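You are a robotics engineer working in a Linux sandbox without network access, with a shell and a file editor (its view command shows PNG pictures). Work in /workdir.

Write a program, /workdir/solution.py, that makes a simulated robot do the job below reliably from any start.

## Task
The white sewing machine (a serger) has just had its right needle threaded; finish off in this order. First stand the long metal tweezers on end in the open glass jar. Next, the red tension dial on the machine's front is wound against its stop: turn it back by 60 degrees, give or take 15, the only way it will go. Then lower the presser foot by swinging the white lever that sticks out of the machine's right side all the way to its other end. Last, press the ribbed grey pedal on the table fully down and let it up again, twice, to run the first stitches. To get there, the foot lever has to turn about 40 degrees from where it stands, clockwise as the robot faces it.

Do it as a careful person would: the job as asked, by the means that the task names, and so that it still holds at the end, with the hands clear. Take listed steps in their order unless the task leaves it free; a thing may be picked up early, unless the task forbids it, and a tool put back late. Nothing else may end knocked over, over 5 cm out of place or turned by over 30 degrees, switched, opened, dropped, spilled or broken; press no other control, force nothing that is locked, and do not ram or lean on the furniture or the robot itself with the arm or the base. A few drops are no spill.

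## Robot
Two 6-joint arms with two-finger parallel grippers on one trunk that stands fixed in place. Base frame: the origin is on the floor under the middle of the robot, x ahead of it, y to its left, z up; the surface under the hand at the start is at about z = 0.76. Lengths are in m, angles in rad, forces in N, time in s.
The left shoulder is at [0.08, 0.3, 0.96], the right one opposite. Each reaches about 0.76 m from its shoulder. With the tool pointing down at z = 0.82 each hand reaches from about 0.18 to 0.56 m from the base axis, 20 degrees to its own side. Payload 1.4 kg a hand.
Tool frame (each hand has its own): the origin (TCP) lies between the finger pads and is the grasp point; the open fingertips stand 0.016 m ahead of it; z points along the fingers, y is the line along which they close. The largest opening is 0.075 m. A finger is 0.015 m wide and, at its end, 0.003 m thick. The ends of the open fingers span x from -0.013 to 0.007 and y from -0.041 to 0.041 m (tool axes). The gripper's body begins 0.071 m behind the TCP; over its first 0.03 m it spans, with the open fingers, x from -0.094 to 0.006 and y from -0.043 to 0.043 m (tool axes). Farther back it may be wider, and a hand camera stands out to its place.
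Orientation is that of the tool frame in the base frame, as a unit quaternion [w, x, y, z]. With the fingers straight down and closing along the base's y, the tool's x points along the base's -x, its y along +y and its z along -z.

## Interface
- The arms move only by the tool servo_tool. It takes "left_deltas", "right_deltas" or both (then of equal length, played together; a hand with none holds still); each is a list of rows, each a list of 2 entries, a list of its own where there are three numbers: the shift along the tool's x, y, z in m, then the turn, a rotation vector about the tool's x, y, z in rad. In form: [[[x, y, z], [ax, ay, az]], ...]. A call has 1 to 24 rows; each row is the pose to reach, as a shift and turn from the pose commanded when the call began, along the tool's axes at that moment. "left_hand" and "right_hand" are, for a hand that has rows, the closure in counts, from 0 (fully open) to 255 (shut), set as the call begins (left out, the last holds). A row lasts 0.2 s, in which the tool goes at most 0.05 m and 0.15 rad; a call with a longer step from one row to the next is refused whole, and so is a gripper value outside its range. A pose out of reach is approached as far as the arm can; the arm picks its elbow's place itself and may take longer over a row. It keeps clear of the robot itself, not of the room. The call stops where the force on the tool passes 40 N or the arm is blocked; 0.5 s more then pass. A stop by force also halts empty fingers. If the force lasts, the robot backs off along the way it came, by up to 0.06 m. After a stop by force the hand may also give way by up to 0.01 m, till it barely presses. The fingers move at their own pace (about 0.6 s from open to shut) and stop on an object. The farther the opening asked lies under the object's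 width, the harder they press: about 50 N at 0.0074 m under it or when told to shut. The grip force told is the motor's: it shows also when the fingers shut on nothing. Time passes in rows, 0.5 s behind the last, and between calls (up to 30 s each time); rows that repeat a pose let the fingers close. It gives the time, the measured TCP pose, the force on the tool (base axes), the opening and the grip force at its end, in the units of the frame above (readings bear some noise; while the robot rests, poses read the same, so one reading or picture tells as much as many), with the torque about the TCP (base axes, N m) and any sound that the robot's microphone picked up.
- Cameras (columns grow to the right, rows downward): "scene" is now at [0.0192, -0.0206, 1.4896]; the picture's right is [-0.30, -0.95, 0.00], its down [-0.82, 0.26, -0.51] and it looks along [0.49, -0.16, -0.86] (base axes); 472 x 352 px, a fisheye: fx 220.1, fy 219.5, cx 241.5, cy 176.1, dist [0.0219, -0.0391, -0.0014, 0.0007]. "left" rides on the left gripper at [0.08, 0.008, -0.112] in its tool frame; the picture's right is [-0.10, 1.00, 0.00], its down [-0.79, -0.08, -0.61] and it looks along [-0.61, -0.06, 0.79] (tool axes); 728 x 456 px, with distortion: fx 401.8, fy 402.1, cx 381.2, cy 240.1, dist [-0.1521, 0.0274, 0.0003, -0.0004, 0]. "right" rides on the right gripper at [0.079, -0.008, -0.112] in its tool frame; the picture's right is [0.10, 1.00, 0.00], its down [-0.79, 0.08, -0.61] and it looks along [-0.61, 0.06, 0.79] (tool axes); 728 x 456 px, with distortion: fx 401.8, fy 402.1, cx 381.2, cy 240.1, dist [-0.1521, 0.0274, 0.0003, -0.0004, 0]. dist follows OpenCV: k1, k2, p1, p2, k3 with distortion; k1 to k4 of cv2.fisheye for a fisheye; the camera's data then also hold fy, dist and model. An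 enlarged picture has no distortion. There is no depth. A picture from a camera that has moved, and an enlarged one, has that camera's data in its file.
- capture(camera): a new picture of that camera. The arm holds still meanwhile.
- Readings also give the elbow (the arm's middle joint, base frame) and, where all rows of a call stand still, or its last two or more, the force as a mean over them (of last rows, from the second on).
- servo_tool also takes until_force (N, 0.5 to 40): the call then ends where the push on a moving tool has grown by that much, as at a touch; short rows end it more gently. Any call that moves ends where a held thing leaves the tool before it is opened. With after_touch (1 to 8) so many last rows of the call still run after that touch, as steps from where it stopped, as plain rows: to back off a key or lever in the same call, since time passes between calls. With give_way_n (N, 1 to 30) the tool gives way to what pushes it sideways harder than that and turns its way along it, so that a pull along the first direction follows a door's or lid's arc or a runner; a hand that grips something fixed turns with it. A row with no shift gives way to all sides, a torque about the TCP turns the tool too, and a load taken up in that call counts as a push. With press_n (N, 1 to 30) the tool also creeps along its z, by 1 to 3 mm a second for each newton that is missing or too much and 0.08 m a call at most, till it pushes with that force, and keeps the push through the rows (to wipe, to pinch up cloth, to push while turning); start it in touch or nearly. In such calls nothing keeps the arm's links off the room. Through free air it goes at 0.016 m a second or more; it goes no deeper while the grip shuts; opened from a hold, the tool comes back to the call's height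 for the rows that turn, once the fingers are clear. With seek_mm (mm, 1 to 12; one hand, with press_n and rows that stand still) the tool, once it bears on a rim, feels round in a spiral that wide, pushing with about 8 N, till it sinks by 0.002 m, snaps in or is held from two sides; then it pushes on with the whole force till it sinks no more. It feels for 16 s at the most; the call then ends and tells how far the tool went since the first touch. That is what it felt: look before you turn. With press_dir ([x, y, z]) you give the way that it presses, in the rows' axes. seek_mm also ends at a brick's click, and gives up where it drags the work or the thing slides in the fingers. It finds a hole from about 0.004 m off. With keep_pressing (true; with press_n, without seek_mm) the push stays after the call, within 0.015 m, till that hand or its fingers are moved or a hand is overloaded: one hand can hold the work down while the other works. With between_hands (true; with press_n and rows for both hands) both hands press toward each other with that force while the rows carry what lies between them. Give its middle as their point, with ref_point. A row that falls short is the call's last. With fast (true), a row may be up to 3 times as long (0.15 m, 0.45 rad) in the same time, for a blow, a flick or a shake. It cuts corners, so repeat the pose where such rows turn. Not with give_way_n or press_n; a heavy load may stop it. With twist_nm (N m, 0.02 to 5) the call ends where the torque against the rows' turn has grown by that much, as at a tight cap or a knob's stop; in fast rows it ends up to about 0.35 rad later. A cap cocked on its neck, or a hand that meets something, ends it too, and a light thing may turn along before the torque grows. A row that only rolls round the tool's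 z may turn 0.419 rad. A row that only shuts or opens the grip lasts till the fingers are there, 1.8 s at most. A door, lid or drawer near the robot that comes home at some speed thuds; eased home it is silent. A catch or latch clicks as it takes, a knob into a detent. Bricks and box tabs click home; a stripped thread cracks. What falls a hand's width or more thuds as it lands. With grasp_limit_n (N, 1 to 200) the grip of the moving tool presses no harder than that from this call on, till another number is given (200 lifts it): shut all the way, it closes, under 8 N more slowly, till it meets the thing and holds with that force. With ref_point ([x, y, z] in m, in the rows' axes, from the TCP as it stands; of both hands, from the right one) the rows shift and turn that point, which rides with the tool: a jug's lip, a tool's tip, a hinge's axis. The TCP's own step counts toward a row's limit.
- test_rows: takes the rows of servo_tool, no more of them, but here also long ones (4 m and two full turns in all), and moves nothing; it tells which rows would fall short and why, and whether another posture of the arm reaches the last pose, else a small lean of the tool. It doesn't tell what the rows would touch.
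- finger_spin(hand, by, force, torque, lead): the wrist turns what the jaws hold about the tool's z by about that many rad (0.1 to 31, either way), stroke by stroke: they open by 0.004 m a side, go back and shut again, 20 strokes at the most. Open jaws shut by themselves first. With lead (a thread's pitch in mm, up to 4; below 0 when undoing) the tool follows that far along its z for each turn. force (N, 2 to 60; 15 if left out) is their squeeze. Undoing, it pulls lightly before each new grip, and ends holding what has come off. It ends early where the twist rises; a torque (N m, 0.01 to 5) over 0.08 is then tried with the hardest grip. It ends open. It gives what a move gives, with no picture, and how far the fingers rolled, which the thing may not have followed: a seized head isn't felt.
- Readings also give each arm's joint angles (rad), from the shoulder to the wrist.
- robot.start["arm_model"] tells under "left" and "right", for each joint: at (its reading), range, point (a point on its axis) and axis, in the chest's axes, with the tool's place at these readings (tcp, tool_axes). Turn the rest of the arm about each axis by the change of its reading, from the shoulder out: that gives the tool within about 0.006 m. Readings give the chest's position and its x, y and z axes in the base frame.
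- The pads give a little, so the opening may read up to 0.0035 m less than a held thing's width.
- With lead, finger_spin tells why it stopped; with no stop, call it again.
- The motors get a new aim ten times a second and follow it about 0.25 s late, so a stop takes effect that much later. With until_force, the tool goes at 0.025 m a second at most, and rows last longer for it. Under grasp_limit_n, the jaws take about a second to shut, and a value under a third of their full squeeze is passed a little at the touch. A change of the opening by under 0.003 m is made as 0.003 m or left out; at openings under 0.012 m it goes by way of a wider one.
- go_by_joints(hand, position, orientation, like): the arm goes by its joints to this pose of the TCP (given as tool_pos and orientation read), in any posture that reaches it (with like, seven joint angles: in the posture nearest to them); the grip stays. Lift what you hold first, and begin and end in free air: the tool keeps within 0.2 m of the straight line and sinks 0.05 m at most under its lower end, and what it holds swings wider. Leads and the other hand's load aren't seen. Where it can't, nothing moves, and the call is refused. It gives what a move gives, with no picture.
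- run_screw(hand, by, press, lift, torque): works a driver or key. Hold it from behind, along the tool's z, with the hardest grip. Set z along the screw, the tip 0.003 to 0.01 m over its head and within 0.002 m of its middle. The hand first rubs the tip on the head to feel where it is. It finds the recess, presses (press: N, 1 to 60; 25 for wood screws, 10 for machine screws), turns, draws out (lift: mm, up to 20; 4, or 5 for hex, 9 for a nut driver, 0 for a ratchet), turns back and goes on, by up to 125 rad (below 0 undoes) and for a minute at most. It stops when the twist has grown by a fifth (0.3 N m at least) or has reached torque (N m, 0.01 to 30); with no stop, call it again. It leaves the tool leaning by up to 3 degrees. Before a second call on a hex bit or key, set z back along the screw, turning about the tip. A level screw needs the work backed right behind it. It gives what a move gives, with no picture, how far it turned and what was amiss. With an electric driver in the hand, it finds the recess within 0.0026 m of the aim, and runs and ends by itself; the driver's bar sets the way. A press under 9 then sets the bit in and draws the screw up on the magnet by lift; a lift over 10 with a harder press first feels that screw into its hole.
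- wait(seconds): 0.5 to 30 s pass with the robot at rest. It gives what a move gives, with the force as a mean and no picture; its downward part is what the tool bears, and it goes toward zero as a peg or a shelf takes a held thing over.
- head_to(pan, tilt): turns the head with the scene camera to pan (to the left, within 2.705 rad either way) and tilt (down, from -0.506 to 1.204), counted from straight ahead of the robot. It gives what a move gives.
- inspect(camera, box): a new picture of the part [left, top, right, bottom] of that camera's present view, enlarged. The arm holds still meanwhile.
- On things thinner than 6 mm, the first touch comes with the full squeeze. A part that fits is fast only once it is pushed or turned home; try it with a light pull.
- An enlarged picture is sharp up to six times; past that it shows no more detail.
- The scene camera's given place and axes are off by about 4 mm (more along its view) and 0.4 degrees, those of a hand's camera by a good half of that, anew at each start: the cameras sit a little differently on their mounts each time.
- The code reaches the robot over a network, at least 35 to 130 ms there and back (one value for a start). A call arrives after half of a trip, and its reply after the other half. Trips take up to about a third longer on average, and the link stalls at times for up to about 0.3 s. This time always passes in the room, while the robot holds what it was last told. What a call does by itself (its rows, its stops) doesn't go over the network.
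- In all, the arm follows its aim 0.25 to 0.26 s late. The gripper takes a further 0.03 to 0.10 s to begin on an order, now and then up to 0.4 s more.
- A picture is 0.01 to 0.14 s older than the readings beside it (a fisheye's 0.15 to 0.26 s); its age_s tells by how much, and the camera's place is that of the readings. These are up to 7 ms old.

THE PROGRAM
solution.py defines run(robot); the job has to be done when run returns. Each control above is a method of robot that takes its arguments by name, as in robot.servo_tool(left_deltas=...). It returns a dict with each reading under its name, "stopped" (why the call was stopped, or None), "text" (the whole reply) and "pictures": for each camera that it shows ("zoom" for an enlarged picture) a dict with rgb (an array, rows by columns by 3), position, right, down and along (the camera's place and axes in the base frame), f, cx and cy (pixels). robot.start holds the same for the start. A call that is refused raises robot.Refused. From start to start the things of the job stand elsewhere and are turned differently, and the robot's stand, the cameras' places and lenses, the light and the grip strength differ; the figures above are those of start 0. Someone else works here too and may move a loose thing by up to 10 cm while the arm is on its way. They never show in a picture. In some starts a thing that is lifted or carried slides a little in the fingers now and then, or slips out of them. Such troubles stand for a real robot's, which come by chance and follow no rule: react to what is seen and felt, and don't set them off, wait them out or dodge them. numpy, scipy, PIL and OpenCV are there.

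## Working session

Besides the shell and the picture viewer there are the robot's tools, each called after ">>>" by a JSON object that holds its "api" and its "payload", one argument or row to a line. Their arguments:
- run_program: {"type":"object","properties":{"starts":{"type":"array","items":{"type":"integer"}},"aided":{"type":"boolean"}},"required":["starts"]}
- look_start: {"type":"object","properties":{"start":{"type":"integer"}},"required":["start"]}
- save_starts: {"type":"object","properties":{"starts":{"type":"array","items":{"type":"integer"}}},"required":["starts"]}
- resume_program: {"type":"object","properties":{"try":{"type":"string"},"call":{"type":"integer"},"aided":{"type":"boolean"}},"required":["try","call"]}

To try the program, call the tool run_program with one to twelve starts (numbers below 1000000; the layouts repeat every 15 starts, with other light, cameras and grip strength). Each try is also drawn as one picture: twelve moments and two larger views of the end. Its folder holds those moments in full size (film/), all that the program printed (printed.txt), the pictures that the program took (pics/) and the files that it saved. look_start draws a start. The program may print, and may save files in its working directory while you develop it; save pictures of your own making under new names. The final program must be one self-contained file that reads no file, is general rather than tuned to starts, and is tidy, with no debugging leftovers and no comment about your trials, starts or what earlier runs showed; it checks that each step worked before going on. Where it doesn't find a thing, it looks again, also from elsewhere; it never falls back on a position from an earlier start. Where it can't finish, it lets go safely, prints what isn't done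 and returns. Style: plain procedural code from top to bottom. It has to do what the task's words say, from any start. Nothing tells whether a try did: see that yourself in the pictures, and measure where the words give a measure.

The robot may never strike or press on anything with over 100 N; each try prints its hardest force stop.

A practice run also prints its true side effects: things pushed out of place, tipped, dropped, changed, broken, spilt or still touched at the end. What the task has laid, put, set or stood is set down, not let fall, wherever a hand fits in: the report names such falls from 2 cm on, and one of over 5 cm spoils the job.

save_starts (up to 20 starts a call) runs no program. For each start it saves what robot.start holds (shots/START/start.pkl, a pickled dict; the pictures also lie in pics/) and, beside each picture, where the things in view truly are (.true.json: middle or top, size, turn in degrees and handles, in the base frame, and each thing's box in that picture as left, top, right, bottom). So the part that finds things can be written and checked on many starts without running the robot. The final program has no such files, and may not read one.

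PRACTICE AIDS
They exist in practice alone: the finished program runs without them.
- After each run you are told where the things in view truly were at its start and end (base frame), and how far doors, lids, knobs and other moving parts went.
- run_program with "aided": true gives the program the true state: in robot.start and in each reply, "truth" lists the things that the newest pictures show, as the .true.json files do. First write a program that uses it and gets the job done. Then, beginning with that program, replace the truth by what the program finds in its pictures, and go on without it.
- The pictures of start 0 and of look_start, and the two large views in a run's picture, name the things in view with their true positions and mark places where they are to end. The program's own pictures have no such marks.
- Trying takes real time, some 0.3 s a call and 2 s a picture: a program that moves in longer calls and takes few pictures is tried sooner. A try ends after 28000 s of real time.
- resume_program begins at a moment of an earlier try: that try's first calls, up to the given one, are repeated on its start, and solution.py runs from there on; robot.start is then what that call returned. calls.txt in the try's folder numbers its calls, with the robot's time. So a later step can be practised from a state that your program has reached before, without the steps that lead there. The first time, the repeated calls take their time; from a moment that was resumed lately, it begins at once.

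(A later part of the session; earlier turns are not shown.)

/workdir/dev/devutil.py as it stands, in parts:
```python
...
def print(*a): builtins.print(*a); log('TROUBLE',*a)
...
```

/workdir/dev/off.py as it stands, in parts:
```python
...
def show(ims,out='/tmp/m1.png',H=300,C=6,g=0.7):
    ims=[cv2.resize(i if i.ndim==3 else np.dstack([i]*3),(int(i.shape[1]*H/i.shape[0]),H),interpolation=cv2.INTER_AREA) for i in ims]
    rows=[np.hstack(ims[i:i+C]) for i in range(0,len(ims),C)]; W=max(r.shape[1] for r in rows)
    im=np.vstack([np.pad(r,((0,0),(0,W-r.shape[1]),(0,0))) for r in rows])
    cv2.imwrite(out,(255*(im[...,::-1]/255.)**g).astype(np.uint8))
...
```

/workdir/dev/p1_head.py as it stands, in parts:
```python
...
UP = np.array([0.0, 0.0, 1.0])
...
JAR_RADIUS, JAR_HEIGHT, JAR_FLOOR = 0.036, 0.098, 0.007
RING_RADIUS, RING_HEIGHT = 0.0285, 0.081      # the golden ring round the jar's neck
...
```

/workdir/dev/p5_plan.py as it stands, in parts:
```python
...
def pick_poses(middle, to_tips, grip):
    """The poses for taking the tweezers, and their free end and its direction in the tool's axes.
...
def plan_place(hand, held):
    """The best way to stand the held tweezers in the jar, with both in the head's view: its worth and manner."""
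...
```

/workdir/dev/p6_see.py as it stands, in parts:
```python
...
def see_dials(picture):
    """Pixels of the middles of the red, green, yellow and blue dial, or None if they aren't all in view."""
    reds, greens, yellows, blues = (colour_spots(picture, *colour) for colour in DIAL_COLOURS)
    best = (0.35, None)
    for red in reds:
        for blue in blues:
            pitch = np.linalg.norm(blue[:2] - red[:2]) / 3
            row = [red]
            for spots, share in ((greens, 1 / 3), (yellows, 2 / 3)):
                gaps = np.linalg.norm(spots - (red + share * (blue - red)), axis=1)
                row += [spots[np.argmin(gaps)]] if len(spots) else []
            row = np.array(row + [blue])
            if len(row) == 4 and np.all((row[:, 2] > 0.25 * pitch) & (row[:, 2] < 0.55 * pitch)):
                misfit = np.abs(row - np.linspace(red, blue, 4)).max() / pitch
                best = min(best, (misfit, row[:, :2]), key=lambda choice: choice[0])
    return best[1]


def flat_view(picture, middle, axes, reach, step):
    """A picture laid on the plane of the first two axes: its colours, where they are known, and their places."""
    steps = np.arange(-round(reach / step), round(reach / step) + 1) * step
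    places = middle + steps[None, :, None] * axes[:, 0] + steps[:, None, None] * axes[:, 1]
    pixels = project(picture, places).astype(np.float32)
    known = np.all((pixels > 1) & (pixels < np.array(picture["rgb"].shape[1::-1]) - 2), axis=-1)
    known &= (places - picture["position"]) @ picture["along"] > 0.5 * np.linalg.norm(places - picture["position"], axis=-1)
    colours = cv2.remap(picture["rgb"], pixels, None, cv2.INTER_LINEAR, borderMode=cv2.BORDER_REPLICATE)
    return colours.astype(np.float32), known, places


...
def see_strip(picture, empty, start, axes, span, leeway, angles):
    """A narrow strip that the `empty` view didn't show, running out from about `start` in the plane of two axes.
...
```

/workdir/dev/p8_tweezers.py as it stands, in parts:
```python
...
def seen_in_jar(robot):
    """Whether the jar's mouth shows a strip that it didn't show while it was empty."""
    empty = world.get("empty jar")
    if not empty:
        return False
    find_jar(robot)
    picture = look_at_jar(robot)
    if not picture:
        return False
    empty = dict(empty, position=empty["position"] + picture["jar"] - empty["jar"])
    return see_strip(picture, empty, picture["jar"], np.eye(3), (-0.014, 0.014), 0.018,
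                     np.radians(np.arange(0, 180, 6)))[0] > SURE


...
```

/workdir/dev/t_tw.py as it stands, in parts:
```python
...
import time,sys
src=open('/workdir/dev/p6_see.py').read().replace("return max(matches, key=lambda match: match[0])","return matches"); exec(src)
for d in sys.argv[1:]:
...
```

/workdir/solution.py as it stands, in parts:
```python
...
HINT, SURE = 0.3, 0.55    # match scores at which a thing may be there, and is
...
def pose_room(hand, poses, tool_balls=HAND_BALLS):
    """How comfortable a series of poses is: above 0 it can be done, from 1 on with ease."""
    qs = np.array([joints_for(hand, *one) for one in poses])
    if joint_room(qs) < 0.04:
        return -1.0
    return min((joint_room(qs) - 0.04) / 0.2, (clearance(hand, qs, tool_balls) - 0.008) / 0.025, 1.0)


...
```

```bash
cd /workdir; cat dev/p5_plan.py dev/p7_find.py dev/p9_controls.py; ls runs | tail -20
```

```text
# ---------------------------------------------------------------- planning the tweezers' way

def pick_poses(middle, to_tips, grip):
    """The poses for taking the tweezers, and their free end and its direction in the tool's axes.

    The poses are high above, just above, down on the table, and drawn out from under the robot's beam.
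    A grip tells which end is taken (1 for the joined one), to which side of the tool's x the tweezers
    then run, and how far the fingers lean.
    """
    end, facing, tilt = grip
    along = to_tips * end
    z = -UP * np.cos(tilt) + along * np.sin(tilt)
    x = facing * (along * np.cos(tilt) + UP * np.sin(tilt))
    axes = np.column_stack([x, np.cross(z, x), z])
    tcp = middle - along * (TWEEZERS_LENGTH / 2 - GRIP_FROM_END) - z * (FINGERTIP - 0.004)
    tcp[2] = TABLE + FINGERTIP * np.cos(tilt) + 0.003 * np.sin(tilt)
    tip = np.r_[middle[:2], TABLE + 0.004] + along * TWEEZERS_LENGTH / 2
    backs = np.arange(0, TWEEZERS_LENGTH, 0.005)
    under_beam = box_distance(tip + UP * 0.06 - np.outer(backs, along), *BEAM) < 0.012
    out = tcp - along * backs[under_beam].max(initial=0)
    places = [out + UP * 0.125, tcp + UP * 0.024, tcp, out + UP * 0.014]
    return [(place, axes) for place in places], (axes.T @ (tip - tcp), axes.T @ along)


def place_poses(held, heading, lean, aside):
    """Poses that have the held tweezers' free end beside the jar, over it, in its mouth and on its floor."""
    tip, along = held
    down = -UP * np.cos(lean) - level(heading) * np.sin(lean)
    ahead = level(heading) * np.cos(lean) - UP * np.sin(lean)
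    fingers = unit(UP - along * along[2])
    axes = np.column_stack([down, ahead, np.cross(down, ahead)]) @ np.array([along, fingers, np.cross(along, fingers)])
    over = world["jar"] + UP * 0.035
    floor = world["jar"] - UP * 0.03 + down * (JAR_HEIGHT - JAR_FLOOR - 0.03) / np.cos(lean)
    places = [over + aside * unit(np.cross(UP, over - HEAD)), over, world["jar"] - UP * 0.02, floor]
    return [(place - axes @ tip, axes) for place in places]


def in_head_view(hand, hand_pose, points):
    """The share of these points that the head camera sees past the arm."""
    balls, radii = arm_balls(hand, joints_for(hand, *hand_pose), TOOL_BALLS)
    reach = np.linalg.norm(points - HEAD, axis=1, keepdims=True)
    ahead = ((points - HEAD) / reach) @ (balls[0] - HEAD).T
    hidden = (np.sum((balls[0] - HEAD) ** 2, axis=1) - ahead ** 2 < (radii + 0.004) ** 2) & (ahead > 0) & (ahead < reach)
    return 1 - hidden.any(axis=1).mean()


def plan_place(hand, held):
    """The best way to stand the held tweezers in the jar, with both in the head's view: its worth and manner."""
    rim = world["jar"] + RING_RADIUS * np.array([level(angle) for angle in np.arange(12) * np.pi / 6])
    best = (-1.0, None)
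    for manner in product(np.radians(np.arange(0, 360, 15)), np.radians([10, 20]), (-0.07, 0.07)):
        poses = place_poses(held, *manner)
        room = pose_room(hand, poses)
        if room > 0:
            tcp, axes = poses[1]
            shaft = tcp + (held[0] - np.outer(np.linspace(0, 0.09, 7), held[1])) @ axes.T
            view = min(in_head_view(hand, one, points) for one in poses[:2] for points in (rim, shaft))
            view *= min(1.0, abs(axes[:, 1] @ unit(HEAD - tcp)) / 0.4)
            view *= 0.7 ** sum(np.cos(manner[0] - heading) > 0.8 for heading in world["blind headings"])
            best = max(best, (np.sqrt(room) * view ** 2 * (1 - 0.3 * manner[1]), manner), key=lambda choice: choice[0])
    return best


def plan_pick(middle, to_tips, hands):
    """The hand and the grip with which the tweezers can best be taken and stood in the jar, tips down if possible."""
    choices = []
    for hand in hands:
        for grip in [(end, facing, tilt) for end in (1, -1) for facing, tilt in ((1, -0.08), (1, 0.05), (1, 0.25), (-1, 0), (-1, 0.35))]:
            poses, held = pick_poses(middle, to_tips, grip)
            room = pose_room(hand, poses)
            worth = min(room, plan_place(hand, held)[0]) if room > 0 else -1
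            if worth > 0:
                choices.append((worth * (1 + 0.3 * grip[0]), hand, grip))
    if not choices:
        raise RuntimeError("the tweezers can't be brought to the jar from where they lie")
    return max(choices)[1:]


# ---------------------------------------------------------------- finding

def raise_arms(robot):
    """Note how the hand cameras are mounted, and raise both arms out of the head camera's way."""
    now.update(robot.start)
    world.clear()
    world.update({"head error": np.zeros(3), "blind headings": [], "presses": 0})
    for hand in SIDE:
        arms[hand] = {"error": NO_ERROR, "sightings": []}
        tcp, axes = pose(hand)
        picture = robot.start["pictures"][hand]
        arms[hand]["camera"] = (axes.T @ (picture["position"] - tcp), camera_axes(picture) @ axes)
        lifted = joints(hand)
        lifted[1] = RAISED[1]
        follow(robot, hand, np.vstack([joint_line(joints(hand), lifted), joint_line(lifted, RAISED)[1:]]))


def find_machine(robot):
    """Find the row of four dials, which gives the serger's place and axes."""
    first_pan = robot.start["head pan, tilt"][0]
    for distance in (0.62, 0.45, 0.8):
        for pan in first_pan + np.array([0.2, -0.2, 0.6, -0.6, 1.0, -1.0, 1.4, -1.4]):
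            point = level(pan) * distance + UP * (TABLE + DIAL_HEIGHT)
            for reach in (0.22, 0.12):
                picture = head_look(robot, point, reach)
                pixels = see_dials(picture)
                if pixels is None:
                    break
                dials = at_height(picture["position"], rays(picture, pixels), TABLE + DIAL_HEIGHT)
                point = dials.mean(axis=0)
            else:
                row = np.polyfit(DIAL_MIDDLES[:, 1], dials, 1)[0]
                world["axes"] = turn_about(2, np.arctan2(-row[0], row[1]))
                world["dial"] = world["dial by head"] = point - world["axes"] @ DIAL_MIDDLES.mean(axis=0)
                return
    raise RuntimeError("the serger's dials aren't to be seen")


def sight_dials(robot, hand):
    """Look at the dials with a hand's camera, and fit the arm's error to all its sightings so far."""
    arm = arms[hand]
    picture = hand_look(robot, hand, at_machine(DIAL_MIDDLES.mean(axis=0)), 0.1)
    pixels = see_dials(picture)
    if pixels is None:
        return
    arm["sightings"].append((joints(hand), rays(picture, pixels) @ pose(hand)[1]))
    qs, ways = (np.array(column) for column in zip(*arm["sightings"]))
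    home = arm_places(hand, HOME, NO_ERROR)[4]

    def misfit(guess):
        error, shift = guess[:12], np.r_[guess[12:], 0.0]
        tcps, axes = arm_places(hand, qs, error)[4:]
        dials = world["dial by head"] + shift + DIAL_MIDDLES @ world["axes"].T
        aside = np.cross((dials - tcps[:, None]) @ axes - arm["camera"][0], ways)
        common = aside.mean(axis=1, keepdims=True)
        return np.r_[common.ravel() / 0.002, (aside - common).ravel() / 0.0003, error / ERROR_SPREAD,
                     shift / 0.005, (arm_places(hand, HOME, error)[4] - home) / 0.002]

    fit = least_squares(misfit, np.zeros(14), loss="soft_l1", x_scale=0.01).x
    arm["error"] = fit[:12]
    world["dial"] = world["dial by head"] + np.r_[fit[12:], 0.0]


def ready(robot, hand):
    """Put the other arm away, and learn this one's error by looking at the dials from very different postures."""
    rest(robot, OTHER[hand])
    if len(arms[hand]["sightings"]) >= SIGHTINGS:
        return
    set_opening(robot, hand, 0.075)
    toward = world["axes"] @ unit([-1, 0, 0.35])
    choices = view_choices(hand, at_machine(DIAL_MIDDLES.mean(axis=0)), toward, 0.24, 0.5)
    visited = [joints(hand)]
    for _ in range(min(2 * SIGHTINGS, len(choices))):
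        q = choices[np.argmax(np.linalg.norm(choices[:, None] - visited, axis=-1).min(axis=1))]
        visited.append(q)
        if free_way(hand, joints(hand), q, TOOL_BALLS) is not None:
            travel(robot, hand, q, within=0.025)
            sight_dials(robot, hand)
        if len(arms[hand]["sightings"]) >= SIGHTINGS:
            return
    raise RuntimeError(f"the {hand} hand's camera doesn't see the dials")


def table_places(spacing):
    """Places all over the table in front of the serger."""
    across = np.arange(-0.33, 0.3, spacing)
    return [at_machine([x, y, -DIAL_HEIGHT]) for x in np.arange(-0.38, -0.1, spacing) for y in across]


def find(robot, name, see):
    """Look for a thing on the table: with the head, then with the hands. Gives what `see` tells of it."""
    places = ([world["last " + name]] if "last " + name in world else []) + table_places(0.2)
    hints = []
    for place in places:
        score, place, *more = see(head_look(robot, place, 0.18), place, 0.2)
        if score > HINT:
            score, place, *more = see(head_look(robot, place, 0.12), place, 0.13)
            hints.append((score, place))
        if score > SURE:
            world["last " + name] = place
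            return place, *more
    if "taken" in world:
        raise RuntimeError(f"the {name} can't be seen past the hand")
    for place in [place for _, place in sorted(hints, key=lambda hint: -hint[0])] + table_places(0.13):
        hand = "left" if place[1] > 0 else "right"
        ready(robot, hand)
        set_opening(robot, hand, 0.075)
        for _ in range(2):
            picture = look_from_above(robot, hand, place, 0.15, joints(hand))
            score, place, *more = see(picture, place, 0.2) if picture else (0, place)
            if score > SURE:
                world["last " + name] = place
                return place, *more
            if score < HINT:
                break
    raise RuntimeError(f"the {name} can't be found")


# ---------------------------------------------------------------- the dial, the lever and the pedal

def choose(ways):
    """Of the ways (hand, manner, poses) to do something, the roomiest: its hand, ready to go, and its manner."""
    def worth(way):
        room = pose_room(way[0], way[2], HAND_BALLS[1:])
        return room + 0.3 * (room > 0.3 and len(arms[way[0]]["sightings"]) > 0)

    best = max(ways, key=worth)
    if worth(best) <= 0:
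        raise RuntimeError("it is out of reach")
    return best[:2]


def dial_pose(camera_side, roll, gap):
    """The pose with the TCP `gap` before the red dial's face, the fingers over and under it but for a roll."""
    axes = world["axes"] @ turn_about(0, roll) @ [[0, 0, 1], [camera_side, 0, 0], [0, camera_side, 0]]
    return at_machine([-gap, 0, 0]), axes


def read_dial(robot, hand, camera_side):
    for roll in (0.0, 0.25, -0.25):
        settle(robot, hand, *dial_pose(camera_side, roll, 0.035), within=0.003)
        angle = see_pointer(hand_look(robot, hand, world["dial"], 0.03))
        if angle is not None:
            return angle
    raise RuntimeError("the red dial's mark isn't to be seen")


def turn_dial(robot):
    """Turn the red dial away from its stop in short bites, till its mark shows the angle asked for."""
    hand, side = choose([(hand, side, [dial_pose(side, roll, gap) for roll in (-0.3, 0.3) for gap in (0.005, 0.07)])
                         for side in (-1, 1) for hand in SIDE])
    ready(robot, hand)
    travel(robot, hand, joints_for(hand, *dial_pose(side, 0.0, 0.07)))
    set_opening(robot, hand, 0.05)
    angle = read_dial(robot, hand, side)
    goal = world.setdefault("dial goal", angle - np.sign(angle) * DIAL_TURN)
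    for _ in range(7):
        if abs(goal - angle) < np.radians(5):
            break
        bite = np.clip(goal - angle, -0.58, 0.58)
        for gap in (0.022, 0.005):
            settle(robot, hand, *dial_pose(side, -bite / 2, gap), within=0.0015, step=0.005)
        set_opening(robot, hand, 0.0)
        if now[hand + "_finger_gap"] > DIAL_RADIUS:
            tcp, axes = pose(hand)
            move(robot, hand, tcp, axes @ turn_about(2, bite))
        set_opening(robot, hand, 0.05)
        tcp, axes = pose(hand)
        move(robot, hand, tcp - 0.03 * axes[:, 2], axes, step=0.008)
        angle = read_dial(robot, hand, side)
    settle(robot, hand, *dial_pose(side, 0.0, 0.07), within=0.01)
    if abs(goal - angle) > np.radians(10):
        raise RuntimeError(f"the dial's mark is {np.degrees(abs(goal - angle)):.0f} degrees from where it should be")


def lever_pose(manner, angle, over=0.0, back=0.0):
    """The pose in which the side of the shut fingers lies on the lever's thumb plate, or `over` it."""
    yaw, pitch = manner
    lever = turn_about(0, -angle)
    axes = world["axes"] @ turn_about(2, yaw) @ turn_about(1, pitch) @ lever @ [[0, 0, 1], [1, 0, 0], [0, 1, 0]]
    place = at_machine(LEVER_PIVOT + lever @ [-0.006, -LEVER_OUT + 0.003, LEVER_TOP + 0.005])
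    return place + over * UP - back * axes[:, 2], axes


def lower_foot(robot):
    """Come down on the lever's thumb plate and press it along its arc to the stop."""
    overs = np.arange(0.026, 0, -0.001)
    arc = np.arange(LEVER_UP, LEVER_DOWN - 0.26, -0.02)
    manners = np.radians([[20, 15], [35, 15], [10, 15], [20, 30], [10, 30]])
    hand, manner = choose([(hand, manner, [lever_pose(manner, LEVER_UP, overs[0], back) for back in (0.07, 0.0)]
                            + [lever_pose(manner, LEVER_DOWN)]) for manner in manners for hand in SIDE])
    ready(robot, hand)
    travel(robot, hand, joints_for(hand, *lever_pose(manner, LEVER_UP, overs[0], 0.07)), within=0.004)
    set_opening(robot, hand, 0.0)
    course = [lever_pose(manner, LEVER_UP, over) for over in overs] + [lever_pose(manner, angle) for angle in arc]
    least = len(overs) + np.sum(arc > LEVER_DOWN + 0.3)
    settle(robot, hand, *course[0], within=0.004, step=0.01)
    reached = push_home(robot, hand, course, least)
    settle(robot, hand, *lever_pose(manner, LEVER_DOWN, 0.03), within=0.008)
    settle(robot, hand, *lever_pose(manner, LEVER_DOWN, 0.03, 0.07), within=0.01)
    if not least <= reached < len(course) - 3:
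        raise RuntimeError("the fingers didn't come to rest on the lever at its lower end")


def pedal_pose(manner, over):
    """The pose in which the shut fingertips are `over` the raised end of the pedal."""
    heading, tilt = manner
    middle, slope = world["pedal"]
    axes = turn_about(2, heading) @ turn_about(1, np.pi - tilt)
    return middle + slope @ [0.04, 0, 0] + UP * over - FINGERTIP * axes[:, 2], axes


def press_pedal(robot):
    """Press the pedal to its stop and let it up again, twice."""
    for hand in SIDE:
        rest(robot, hand)
    world["pedal"] = find(robot, "pedal", see_pedal)
    manners = list(product(np.radians([0, -45, 45, -90, 90]), (0.0, 0.2, 0.4)))
    hand, manner = choose([(hand, manner, [pedal_pose(manner, over) for over in (0.1, -0.025)])
                           for manner in manners for hand in SIDE])
    ready(robot, hand)
    set_opening(robot, hand, 0.075)
    picture = look_from_above(robot, hand, world["pedal"][0], 0.09, joints_for(hand, *pedal_pose(manner, 0.1)))
    if picture:
        score, *pedal = see_pedal(picture, world["pedal"][0], 0.1)
        if score < HINT or np.linalg.norm(pedal[0] - world["pedal"][0]) > 0.04:
            raise RuntimeError("the pedal isn't where it was")
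        world["pedal"] = pedal
    set_opening(robot, hand, 0.0)
    travel(robot, hand, joints_for(hand, *pedal_pose(manner, 0.1)))
    overs = np.arange(0.02, -0.047, -0.001)
    while world["presses"] < 2:
        settle(robot, hand, *pedal_pose(manner, overs[0]), within=0.003, step=0.015)
        over = overs[push_home(robot, hand, [pedal_pose(manner, over) for over in overs], np.sum(overs > -0.012))]
        settle(robot, hand, *pedal_pose(manner, 0.05), within=0.008, step=0.01)
        if not -0.043 < over < -0.012:
            raise RuntimeError("the fingers didn't come to rest on the pedal at its stop")
        world["presses"] += 1


# ---------------------------------------------------------------- the job

def withdraw(robot, hand):
    """Draw the hand back and up from what it was at, and put the arm away."""
    if np.abs(joints(hand) - RAISED).max() > 0.15:
        tcp, axes = pose(hand)
        for back, rise in ((0.06, 0.05), (0.06, 0.0), (0.0, 0.06)):
            clear = (tcp - back * axes[:, 2] + rise * UP, axes)
            if pose_room(hand, [clear]) > 0:
                settle(robot, hand, *clear, within=0.01)
                break
        rest(robot, hand)


def let_go(robot):
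    """Lay down what a hand may still hold where it was taken, and put both arms away."""
    if "taken" in world:
        hand, high, (out, axes) = world["taken"]
        tcp, turned = pose(hand)
        if np.linalg.norm((tcp - out)[:2]) > 0.04:
            settle(robot, hand, np.r_[tcp[:2], max(tcp[2], TABLE + JAR_HEIGHT + TWEEZERS_LENGTH)], turned, within=0.01)
            travel(robot, hand, joints_for(hand, *high))
        settle(robot, hand, out - UP * 0.008, axes, within=0.004)
        set_opening(robot, hand, 0.04)
        del world["taken"]
    for hand in SIDE:
        withdraw(robot, hand)


def get_bearings(robot):
    find_machine(robot)
    world["pedal"] = find(robot, "pedal", see_pedal)


def run(robot):
    steps = [("find the serger and its pedal", get_bearings, 2),
             ("stand the tweezers in the jar", stand_tweezers, 7),
             ("turn the red dial back", turn_dial, 3),
             ("lower the presser foot", lower_foot, 3),
             ("press the pedal twice", press_pedal, 4)]
    try:
        raise_arms(robot)
        while steps:
            name, step, tries = steps[0]
            try:
                step(robot)
                steps.pop(0)
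            except (RuntimeError, robot.Refused) as trouble:
                print(f"Trouble at the step '{name}': {trouble}.")
                let_go(robot)
                if tries == 1:
                    break
                steps[0] = (name, step, tries - 1)
        let_go(robot)
    except (RuntimeError, robot.Refused) as trouble:
        print(f"The arms can't be put away: {trouble}.")
    if steps:
        print("Not done: " + "; ".join(name for name, _, _ in steps) + ".")
019_start37
020_start45
020_start46
020_start47
020_start48
020_start49
020_start50
021_start46
021_start47
022_start47
023_start47
024_start47
025_start47
026_start48
027_start36
027_start43
027_start47
028_start30
028_start37
028_start39
```

```bash
cd /workdir; cat > dev/t_end.py <<'EOF'
exec(open('/workdir/dev/off.py').read())
ims=[]
for r in sorted(glob.glob('/workdir/runs/01[5-9]_start*')+glob.glob('/workdir/runs/02[0-8]_start*')):
    try: R=pickle.load(open(r+'/REC.pkl','rb'))
    except Exception as ex: continue
    out=[]
    for e in R:
        if e['name']=='end':
            w=e['world']; pic=e['picture']; empty=w.get('empty jar')
            if not empty: continue
            jar=pic.get('jar',w['last jar']); ej=empty.get('jar',jar)
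            res=[]
            for sh in (0,1):
                em=dict(empty,position=empty['position']+(jar-ej)*sh)
                res.append(see_strip(pic,em,jar,np.eye(3),(-0.014,0.014),0.018,np.radians(np.arange(0,180,6)))[0])
            t=e['truth'].get('tweezers',{}).get('centre')
            out.append(f"sh{np.linalg.norm(jar-ej)*1000:.1f} {res[0]:.2f} {res[1]:.2f} {t}")
    print(r[-11:],' | '.join(out),flush=True)
EOF
python3 dev/t_end.py
```

```text
015_start30 sh0.0 0.94 0.94 [0.252, 0.155, 0.831]
015_start31 sh0.0 0.99 0.99 [0.265, -0.116, 0.832]
015_start32 sh0.0 0.97 0.97 [0.255, -0.05, 0.831]
015_start33 sh0.0 0.93 0.93 [0.285, 0.029, 0.831]
015_start36 sh0.0 0.95 0.95 [0.309, 0.062, 0.831]
015_start38 sh0.0 0.90 0.90 [0.355, -0.088, 0.831]
015_start40 sh0.0 0.94 0.94 [0.251, -0.492, 0.764]
015_start44 sh0.0 0.86 0.86 [0.28, -0.099, 0.831]
016_start22 sh0.0 0.96 0.96 [0.246, -0.028, 0.831]
016_start25 sh0.0 0.99 0.99 [0.416, -0.246, 0.831]
016_start26 sh0.0 1.00 1.00 [0.426, -0.03, 0.831]
016_start27 sh0.0 0.99 0.99 [0.345, -0.083, 0.831]
016_start29 sh0.0 0.89 0.89 [0.283, -0.097, 0.831]
016_start34 sh0.0 1.00 1.00 [0.27, -0.248, 0.831]
016_start35 sh0.0 1.00 1.00 [0.317, 0.176, 0.831]
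016_start39 sh0.0 0.88 0.88 [0.357, -0.053, 0.831]
017_start17 sh0.0 0.37 0.37 [0.4, 0.052, 0.766] | sh0.0 0.18 0.18 [0.4, 0.053, 0.766] | sh0.0 0.21 0.21 [0.4, 0.053, 0.766] | sh0.0 0.99 0.99 [0.259, -0.055, 0.832]
017_start23 sh0.0 0.19 0.19 [0.557, -0.155, 0.764] | sh0.0 0.09 0.09 [0.557, -0.155, 0.764] | sh0.0 0.07 0.07 [0.557, -0.155, 0.764] | sh0.0 0.11 0.11 [0.557, -0.155, 0.764] | sh0.0 0.23 0.23 [0.557, -0.155, 0.764] | sh0.0 0.14 0.14 [0.557, -0.155, 0.764]
017_start37 sh0.0 0.10 0.10 [0.274, -0.106, 0.766] | sh0.0 0.28 0.28 [0.275, -0.11, 0.766] | sh0.0 0.26 0.26 [0.276, -0.11, 0.766] | sh0.0 0.34 0.34 [0.276, -0.112, 0.766] | sh0.0 0.24 0.24 [0.274, -0.119, 0.766]
017_start41 sh0.0 0.28 0.28 [0.414, -0.133, 0.764] | sh0.0 0.97 0.97 [0.42, -0.034, 0.831]
019_start17 sh0.0 0.11 0.11 [0.341, 0.021, 0.764] | sh0.0 0.09 0.09 [0.341, 0.021, 0.764] | sh0.0 0.08 0.08 [0.341, 0.021, 0.764] | sh0.0 0.99 0.99 [0.255, -0.061, 0.833]
019_start37 sh0.0 0.09 0.09 [0.276, -0.116, 0.761] | sh0.0 0.18 0.18 [0.274, -0.117, 0.761] | sh0.0 0.19 0.19 [0.272, -0.119, 0.761] | sh0.0 0.13 0.13 [0.243, -0.031, 0.832] | sh0.0 0.29 0.29 [0.243, -0.031, 0.832]
020_start45 sh0.8 0.95 0.93 None
020_start46 sh0.0 0.97 0.97 None
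020_start47 sh0.0 1.00 1.00 None
020_start48 sh0.0 0.90 0.90 None
020_start49 sh0.8 1.00 0.99 None
020_start50 sh0.0 0.89 0.89 None
021_start46 
021_start47 
025_start47 
027_start36 sh0.0 1.00 1.00 [0.314, 0.064, 0.831]
027_start43 sh0.8 0.89 0.90 [0.239, 0.195, 0.831]
027_start47 sh0.8 0.99 0.99 [0.255, -0.051, 0.831]
028_start30 sh0.8 0.20 0.64 [0.289, 0.013, 0.766]
028_start37 sh0.0 0.38 0.38 [0.224, -0.131, 0.764] | sh5.7 0.80 1.00 [0.24, -0.033, 0.83]
028_start39 sh0.0 0.25 0.25 [0.481, 0.005, 0.779] | sh0.0 0.26 0.26 [0.481, 0.005, 0.779] | sh0.0 0.19 0.19 [0.481, 0.005, 0.779] | sh0.0 0.25 0.25 [0.481, 0.005, 0.779] | sh0.0 0.25 0.25 [0.481, 0.005, 0.779] | sh0.0 0.22 0.22 [0.481, 0.005, 0.779]
```

```bash
cd /workdir; cat > dev/t_end2.py <<'EOF'
exec(open('/workdir/dev/off.py').read())
P=[];N=[]
for r in sorted(glob.glob('/workdir/runs/01[5-9]_start*')+glob.glob('/workdir/runs/02[0-8]_start*')):
    try: R=pickle.load(open(r+'/REC.pkl','rb'))
    except Exception as ex: continue
    for k,e in enumerate(R):
        if e['name']=='end':
            w=e['world']; pic=e['picture']; empty=w.get('empty jar')
            if not empty: continue
            jar=pic.get('jar',w['last jar']); ej=empty.get('jar',jar)
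            if np.linalg.norm(jar-ej)>0.002: empty=dict(empty,position=empty['position']+(jar-ej))
            s=see_strip(pic,empty,jar,np.eye(3),(-0.014,0.014),0.018,np.radians(np.arange(0,180,6)))[0]
            if '019_start37' in r and s<0.5 and e['truth']['tweezers']['centre'][2]>0.8: continue
            (P if s>0.6 else N).append((r[-11:],pic,empty,jar))
N=N[::2]
print(len(P),len(N))
A=np.radians(np.arange(0,180,6))
for name,h,lee in (('mouth18',0,0.018),('ring18',RING_HEIGHT-JAR_HEIGHT,0.018),('ring15',RING_HEIGHT-JAR_HEIGHT,0.015),('ring12',RING_HEIGHT-JAR_HEIGHT,0.012)):
    p=[see_strip(pic,em,jar+UP*h,np.eye(3),(-0.014,0.014),lee,A)[0] for _,pic,em,jar in P]
    n=[max(see_strip(pic,dict(em,position=em['position']+d),jar+UP*h,np.eye(3),(-0.014,0.014),lee,A)[0] for d in ([0.0012,0,0],[0,0.0012,0])) for _,pic,em,jar in N]
    n0=[see_strip(pic,em,jar+UP*h,np.eye(3),(-0.014,0.014),lee,A)[0] for _,pic,em,jar in N]
    print(name,'pos',np.sort(p)[:6],'neg0',np.sort(n0)[-4:],'neg shifted',np.sort(n)[-6:],flush=True)
ims=[]
for nm,pic,em,jar in P:
    c=flat_view(pic,jar+UP*(RING_HEIGHT-JAR_HEIGHT),np.eye(3),0.05,0.0005)[0].astype(np.uint8).copy(); cv2.putText(c,nm[2:],(2,14),0,0.45,(255,255,0),1); ims.append(c)
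show(ims,H=200,C=7)
EOF
python3 dev/t_end2.py
```

```text
29 15
mouth18 pos [0.86  0.878 0.889 0.893 0.895 0.903] neg0 [0.284 0.338 0.368 0.38 ] neg shifted [0.547 0.552 0.673 0.674 0.685 0.829]
ring18 pos [0.813 0.857 0.867 0.868 0.88  0.913] neg0 [0.193 0.193 0.233 0.244] neg shifted [0.213 0.217 0.227 0.242 0.242 0.3  ]
ring15 pos [0.733 0.809 0.812 0.819 0.87  0.871] neg0 [0.126 0.151 0.187 0.203] neg shifted [0.182 0.201 0.203 0.217 0.22  0.228]
ring12 pos [0.5   0.666 0.756 0.78  0.813 0.825] neg0 [0.109 0.116 0.164 0.21 ] neg shifted [0.18  0.22  0.223 0.243 0.246 0.246]
```

View /tmp/m1.png

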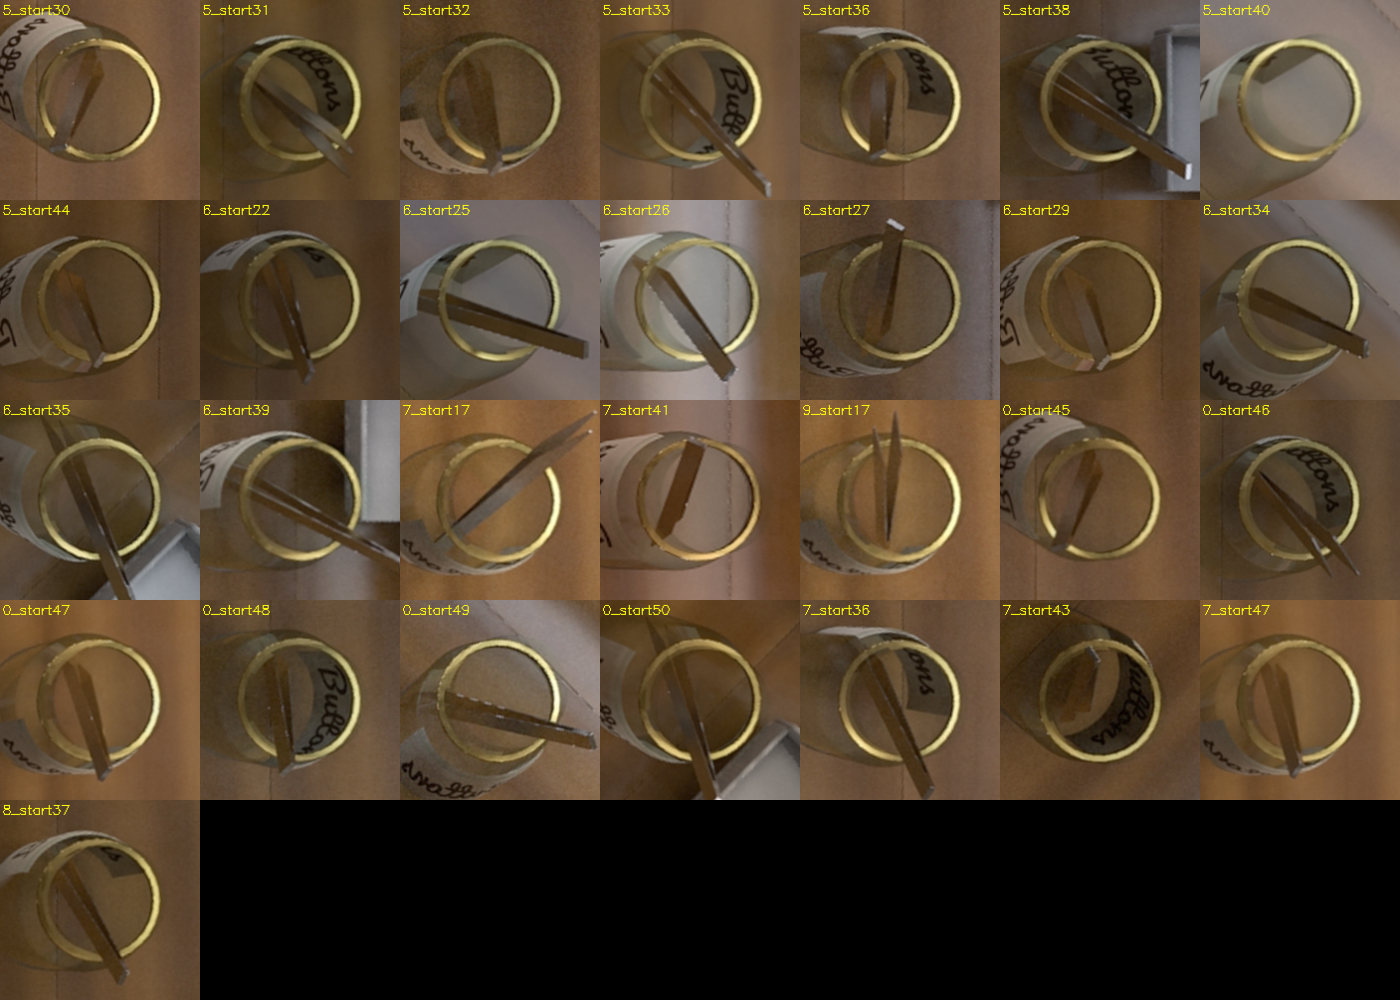

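```bash
cd /workdir; cat runs/015_start40/log.txt | cut -c1-200 | head -60; cat > /tmp/t.py <<'EOF'
exec(open('/workdir/dev/off.py').read())
R=pickle.load(open('/workdir/runs/015_start40/REC.pkl','rb'))
ims=[]
for e in R:
    print(e['name'],list(e.keys()))
    if e['name']=='end':
        w=e['world']; ims+=[e['picture']['rgb'],w['empty jar']['rgb']]
        for h in (0,RING_HEIGHT-JAR_HEIGHT):
            print(see_strip(e['picture'],w['empty jar'],w['last jar']+UP*h,np.eye(3),(-0.014,0.014),0.018,np.radians(np.arange(0,180,6))))
show(ims,H=500)
EOF
python3 /tmp/t.py
```

```text
39s find pedal 0.96 [ 0.2729 -0.6283  0.803 ]
50s find jar 0.85 [ 0.4157 -0.2507  0.858 ]
64s find tweezers 0.37 [ 0.0628 -0.4571  0.764 ]
78s find tweezers 0.81 [ 0.2528 -0.4883  0.767 ]
78s tw found [ 0.2528 -0.4883  0.767 ] [0.255, -0.492, 0.764]
78s [(1.23, 'right', (1, 1, 0.25)), (1.23, 'right', (1, 1, 0.05)), (1.16, 'right', (1, 1, -0.08)), (0.99, 'right', (1, -1, 0.35))]
134s jar [ 0.4157 -0.2507  0.858 ] by hand 0.36003726720809937 [ 0.3965 -0.2619  0.858 ] [0.416, -0.25, 0.809]
139s tw by hand 0.91 [ 0.2336 -0.5019  0.767 ] -122.50000000000001 [0.255, -0.492, 0.764] -123.0
139s [(1.23, 'right', (1, 1, 0.25)), (1.23, 'right', (1, 1, 0.05)), (1.23, 'right', (1, 1, -0.08)), (0.99, 'right', (1, -1, 0.35))]
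150s tw low 0.63 [ 0.236  -0.4979  0.767 ] -124.50000000000001 [0.255, -0.492, 0.764]
152s push 6 [ 0.8218 -0.3294  0.2854] [ 0.2 -0.2 -0.1] [-1.  -0.2  2.3] []
153s push 12 [-0.5683  0.0781  0.2777] [-0.4  0.  -0.3] [-3.   0.8  1.6] []
154s push 17 [ 3.2429 -0.2489 -0.2024] [ 0.3 -0.2  0.2] [ 0.1 -0.7  1.6] []
156s push 19 [ 3.2354 -0.6939  0.1337] [ 0.5 -0.1  0.2] [0.5 0.2 7.5] []
157s push 19 [ 2.9672 -1.3291 -0.4235] [ 0.8  0.4 -0. ] [ 1.7  3.4 12.2] []
158s push 20 [ 2.7888 -0.916   0.2053] [ 1.   0.8 -0.3] [ 2.1  4.8 17.7] []
160s down [ 0.0036 -0.0007  0.0062] [-1.9  1.3  2.6]
162s shut [ 0.0036 -0.0007  0.0062] 0.002
166s lifted 0.002 tip err tool [-20.6493  -2.8269   3.3487] dir [0.9649 0.021  0.2618] tip-jar [-209.5976 -301.3964   70.8445]
166s place (np.float64(0.0), np.float64(0.17453292519943295), -0.07)
173s jar seen 0.83 [0. 0. 0.]
179s jar seen 0.86 [0. 0. 0.]
179s over 0.002 tip err tool [-3.0939 11.2677 20.3966] dir [ 0.9644 -0.0148  0.264 ] tip-jar [21.597  10.8597 80.8807]
179s strip 0.09
179s TROUBLE the tweezers aren't in the fingers ['6.48 times; it has an f, cx and cy of its own'] [0.449, -0.238, 0.964] [0.416, -0.25, 0.809]
197s jar seen 0.86 [0. 0. 0.]
197s strip 0.95
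207s dial right 1 -58.500000000000014 -60.0
211s at dial [-0.0049 -0.0004 -0.0011] [-2.4  2.5  0.1]
213s grip 0.016 [-0.0041  0.0011  0.0021] [-4.4  2.1 -0.4]
215s turned 33.231552117587746 [ 0.3916 -0.1077 31.8559] 0.016 [-5.   5.1  0.2] [-0.15, 0.09, -0.18] []
221s read -29.000000000000004 -28.5
227s at dial [-0.0042  0.0001 -0.0007] [-3.3  2.1 -0.7]
228s grip 0.016 [-0.0041  0.0006  0.0016] [-3.   3.1  0.2]
230s turned 30.499999999999986 [ 0.6096  0.0695 29.5565] 0.016 [-4.5  3.4  2.7] [0.1, 0.39, -0.08] ['heard: click']
238s read 0.0 0.1
240s lever right [35. 15.]
254s push 6 [-1.4145  0.877   1.485 ] [0.2 0.1 3.1] [-0.3  2.5  1.2] []
255s push 12 [-1.6599  1.151   0.165 ] [-0.4  0.2  3.4] [-1.3  6.6  3. ] []
256s push 22 [-0.3891  1.4929 -0.1693] [-0.   0.5 -0.9] [ 0.7 -1.9  3.1] []
258s push 27 [-0.1415 -0.1201  0.6166] [-0.2  0.3  4.5] [-2.2  5.   3.6] []
259s push 35 [-0.1904 -1.7452  0.9828] [-0.2 -0.   0.9] [-1.2  1.6  4. ] []
260s push 39 [-1.784  -2.6022  1.1153] [-1.  -0.7  4.7] [-0.5  3.1  5.7] []
261s push 41 [-0.976  -1.9176  1.0864] [-1.1  0.   6.6] [-1.1  4.5  5.2] []
263s push 41 [-1.2848 -3.2327  1.1304] [-1.3  0.3  9.5] [-0.8  3.6  6.7] []
264s push 43 [-0.6806 -2.9029  1.3786] [-1.3  0.3  7.1] [0.2 3.5 6.7] []
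265s push 42 [-0.7187 -3.5025  0.8377] [-1.2  0.3 10.1] [-0.7  0.7  8.8] []
267s lever at -4.107045659157668
282s find pedal 0.96 [ 0.2729 -0.6283  0.803 ]
282s pedal right (np.float64(0.0), 0.2)
291s pedal by hand 0.93 [ 0.2668 -0.639   0.803 ] [ 0.2729 -0.6283  0.803 ] [0.277, -0.631, 0.797]
300s push 2 [ 1.1517 -3.5426 -0.4917] [ 0.6 -0.4  0. ] [-0.5  1.7  2.4] []
301s push 8 [ 1.1244 -1.6162 -0.2888] [ 0.3 -0.7 -0.3] [ 0.5 -0.9  1. ] []
302s push 16 [ 0.2091  0.6528 -0.2202] [ 0.  -0.1 -0.3] [ 0.4 -1.2  2.8] []
303s push 16 [-0.2655 -0.4025 -0.2345] [ 0.1 -0.2 -0. ] [-0.9  0.1  5.9] []
304s push 20 [ 1.0511 -0.1629  0.3007] [ 0.2 -0.3  0. ] [-1.6  3.7  7. ] []
306s push 24 [ 1.5155 -1.4581  0.3062] [ 0.6 -0.5  0. ] [-1.2  1.1 10.1] []
307s push 28 [ 1.4668 -2.3366  0.0899] [ 0.8 -0.4  0.2] [ 0.7 -0.9 11.6] []
308s push 32 [ 1.9366 -2.275  -0.2147] [ 0.6 -0.2  0.1] [-0.2  1.9 14. ] ['heard: click']
309s push 37 [ 2.1386 -3.2364  0.4832] [ 0.8 -0.4  0. ] [-0.8  1.4 17.3] []
above ['name', 'picture', 'truth', 'world']
low ['name', 'picture', 'truth', 'world']
lifted ['name', 'hand', 'pose', 'held', 'picture', 'empty', 'line', 'world', 'jar']
over ['name', 'hand', 'pose', 'held', 'picture', 'empty', 'line', 'world', 'jar']
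end ['name', 'picture', 'truth', 'world']
(0.9383885264396667, array([ 0.41 , -0.267,  0.858]), array([-0.875,  0.485,  0.   ]))
(0.9199362397193909, array([ 0.41 , -0.267,  0.841]), array([-0.857,  0.515,  0.   ]))
pedal ['name', 'picture', 'truth', 'world']
```

View /tmp/m1.png

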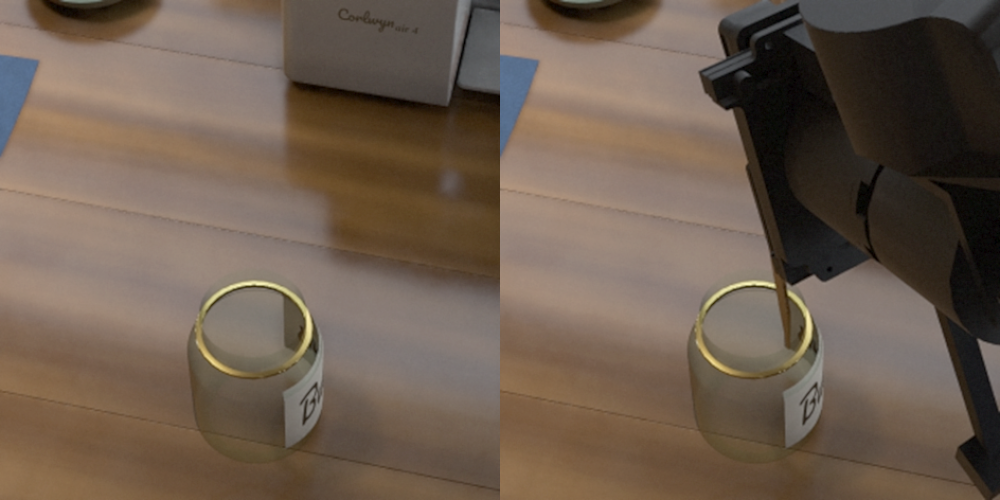

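```bash
cd /workdir/dev; python3 - <<'EOF'
f='p8_tweezers.py'; s=open(f).read()
old='''    return see_strip(picture, empty, picture["jar"], np.eye(3), (-0.014, 0.014), 0.018,
                     np.radians(np.arange(0, 180, 6)))[0] > SURE
'''
new='''    neck = picture["jar"] - UP * (JAR_HEIGHT - RING_HEIGHT)
    return see_strip(picture, empty, neck, np.eye(3), (-0.014, 0.014), 0.018, np.radians(np.arange(0, 180, 6)))[0] > SURE
'''
assert old in s; open(f,'w').write(s.replace(old,new))
EOF
cd ..; cat dev/p[0-9]_*.py > solution.py; python3 -m py_compile solution.py; wc solution.py; python3 -m pyflakes solution.py 2>&1 | head; awk 'length>125' solution.py; python3 - <<'EOF'
import ast,re
src=open('/workdir/solution.py').read(); t=ast.parse(src)
names=[n.name for n in t.body if isinstance(n,ast.FunctionDef)]
for n in t.body:
    if isinstance(n,ast.Assign):
        for x in ast.walk(n.targets[0]):
            if isinstance(x,ast.Name): names.append(x.id)
for n in names:
    c=len(re.findall(r'\b'+n+r'\b',src))
    if c<2: print('unused',n)
for f in t.body:
    if isinstance(f,ast.FunctionDef):
        st={x.id for x in ast.walk(f) if isinstance(x,ast.Name) and isinstance(x.ctx,ast.Store)}|{a.arg for a in f.args.args}
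        ld={x.id for x in ast.walk(f) if isinstance(x,ast.Name) and isinstance(x.ctx,ast.Load)}
        if st-ld-{'_'}: print(f.name,st-ld-{'_'})
        sh=st&set(names)
        if sh: print('shadow',f.name,sh)
EOF
```

```text
 1129  6899 54506 solution.py
python3.13: No module named pyflakes
        for grip in [(end, facing, tilt) for end in (1, -1) for facing, tilt in ((1, -0.08), (1, 0.05), (1, 0.25), (-1, 0), (-1, 0.35))]:
shadow see_dials {'share'}
```

```bash
cd /workdir/dev; python3 - <<'EOF'
def sub(f,a,b):
    s=open(f).read(); assert s.count(a)==1,(f,a); open(f,'w').write(s.replace(a,b))
sub('p5_plan.py','''    choices = []
    for hand in hands:
        for grip in [(end, facing, tilt) for end in (1, -1) for facing, tilt in ((1, -0.08), (1, 0.05), (1, 0.25), (-1, 0), (-1, 0.35))]:
            poses, held = pick_poses(middle, to_tips, grip)
            room = pose_room(hand, poses)
            worth = min(room, plan_place(hand, held)[0]) if room > 0 else -1
            if worth > 0:
                choices.append((worth * (1 + 0.3 * grip[0]), hand, grip))
''','''    leans = [(1, -0.08), (1, 0.05), (1, 0.25), (-1, 0), (-1, 0.35)]
    choices = []
    for hand, end, (facing, tilt) in product(hands, (1, -1), leans):
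        poses, held = pick_poses(middle, to_tips, (end, facing, tilt))
        room = pose_room(hand, poses)
        worth = min(room, plan_place(hand, held)[0]) if room > 0 else -1
        if worth > 0:
            choices.append((worth * (1 + 0.3 * end), hand, (end, facing, tilt)))
''')
sub('p6_see.py','''            for spots, share in ((greens, 1 / 3), (yellows, 2 / 3)):
                gaps = np.linalg.norm(spots - (red + share * (blue - red)), axis=1)''','''            for spots, part in ((greens, 1 / 3), (yellows, 2 / 3)):
                gaps = np.linalg.norm(spots - (red + part * (blue - red)), axis=1)''')
sub('p6_see.py','''    known &= (places - picture["position"]) @ picture["along"] > 0.5 * np.linalg.norm(places - picture["position"], axis=-1)
''','''    sights = places - picture["position"]
    known &= sights @ picture["along"] > 0.5 * np.linalg.norm(sights, axis=-1)
''')
EOF
cd ..; cat dev/p[0-9]_*.py > solution.py; python3 -m py_compile solution.py; awk 'length>122' solution.py; cp solution.py dev/old/final_v1.py
```

```text
    """Go straight to a pose, adding what is missing until the sticking joints are there or the hand bears on something."""
        if np.linalg.norm(tcps[k] - tcps[kept[-1]]) > 0.045 or np.linalg.norm(turn_between(axes[kept[-1]], axes[k])) > 0.14:
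    edges = [share(part * np.exp(-(y / 0.003) ** 2)) - share(part & (abs(y - aside) < 0.003)) for aside in (-0.013, 0.013)]
    colours, known, places = flat_view(picture, np.r_[point[:2], TABLE + PEDAL_HEIGHT], world["axes"] @ slope, reach, step)
```

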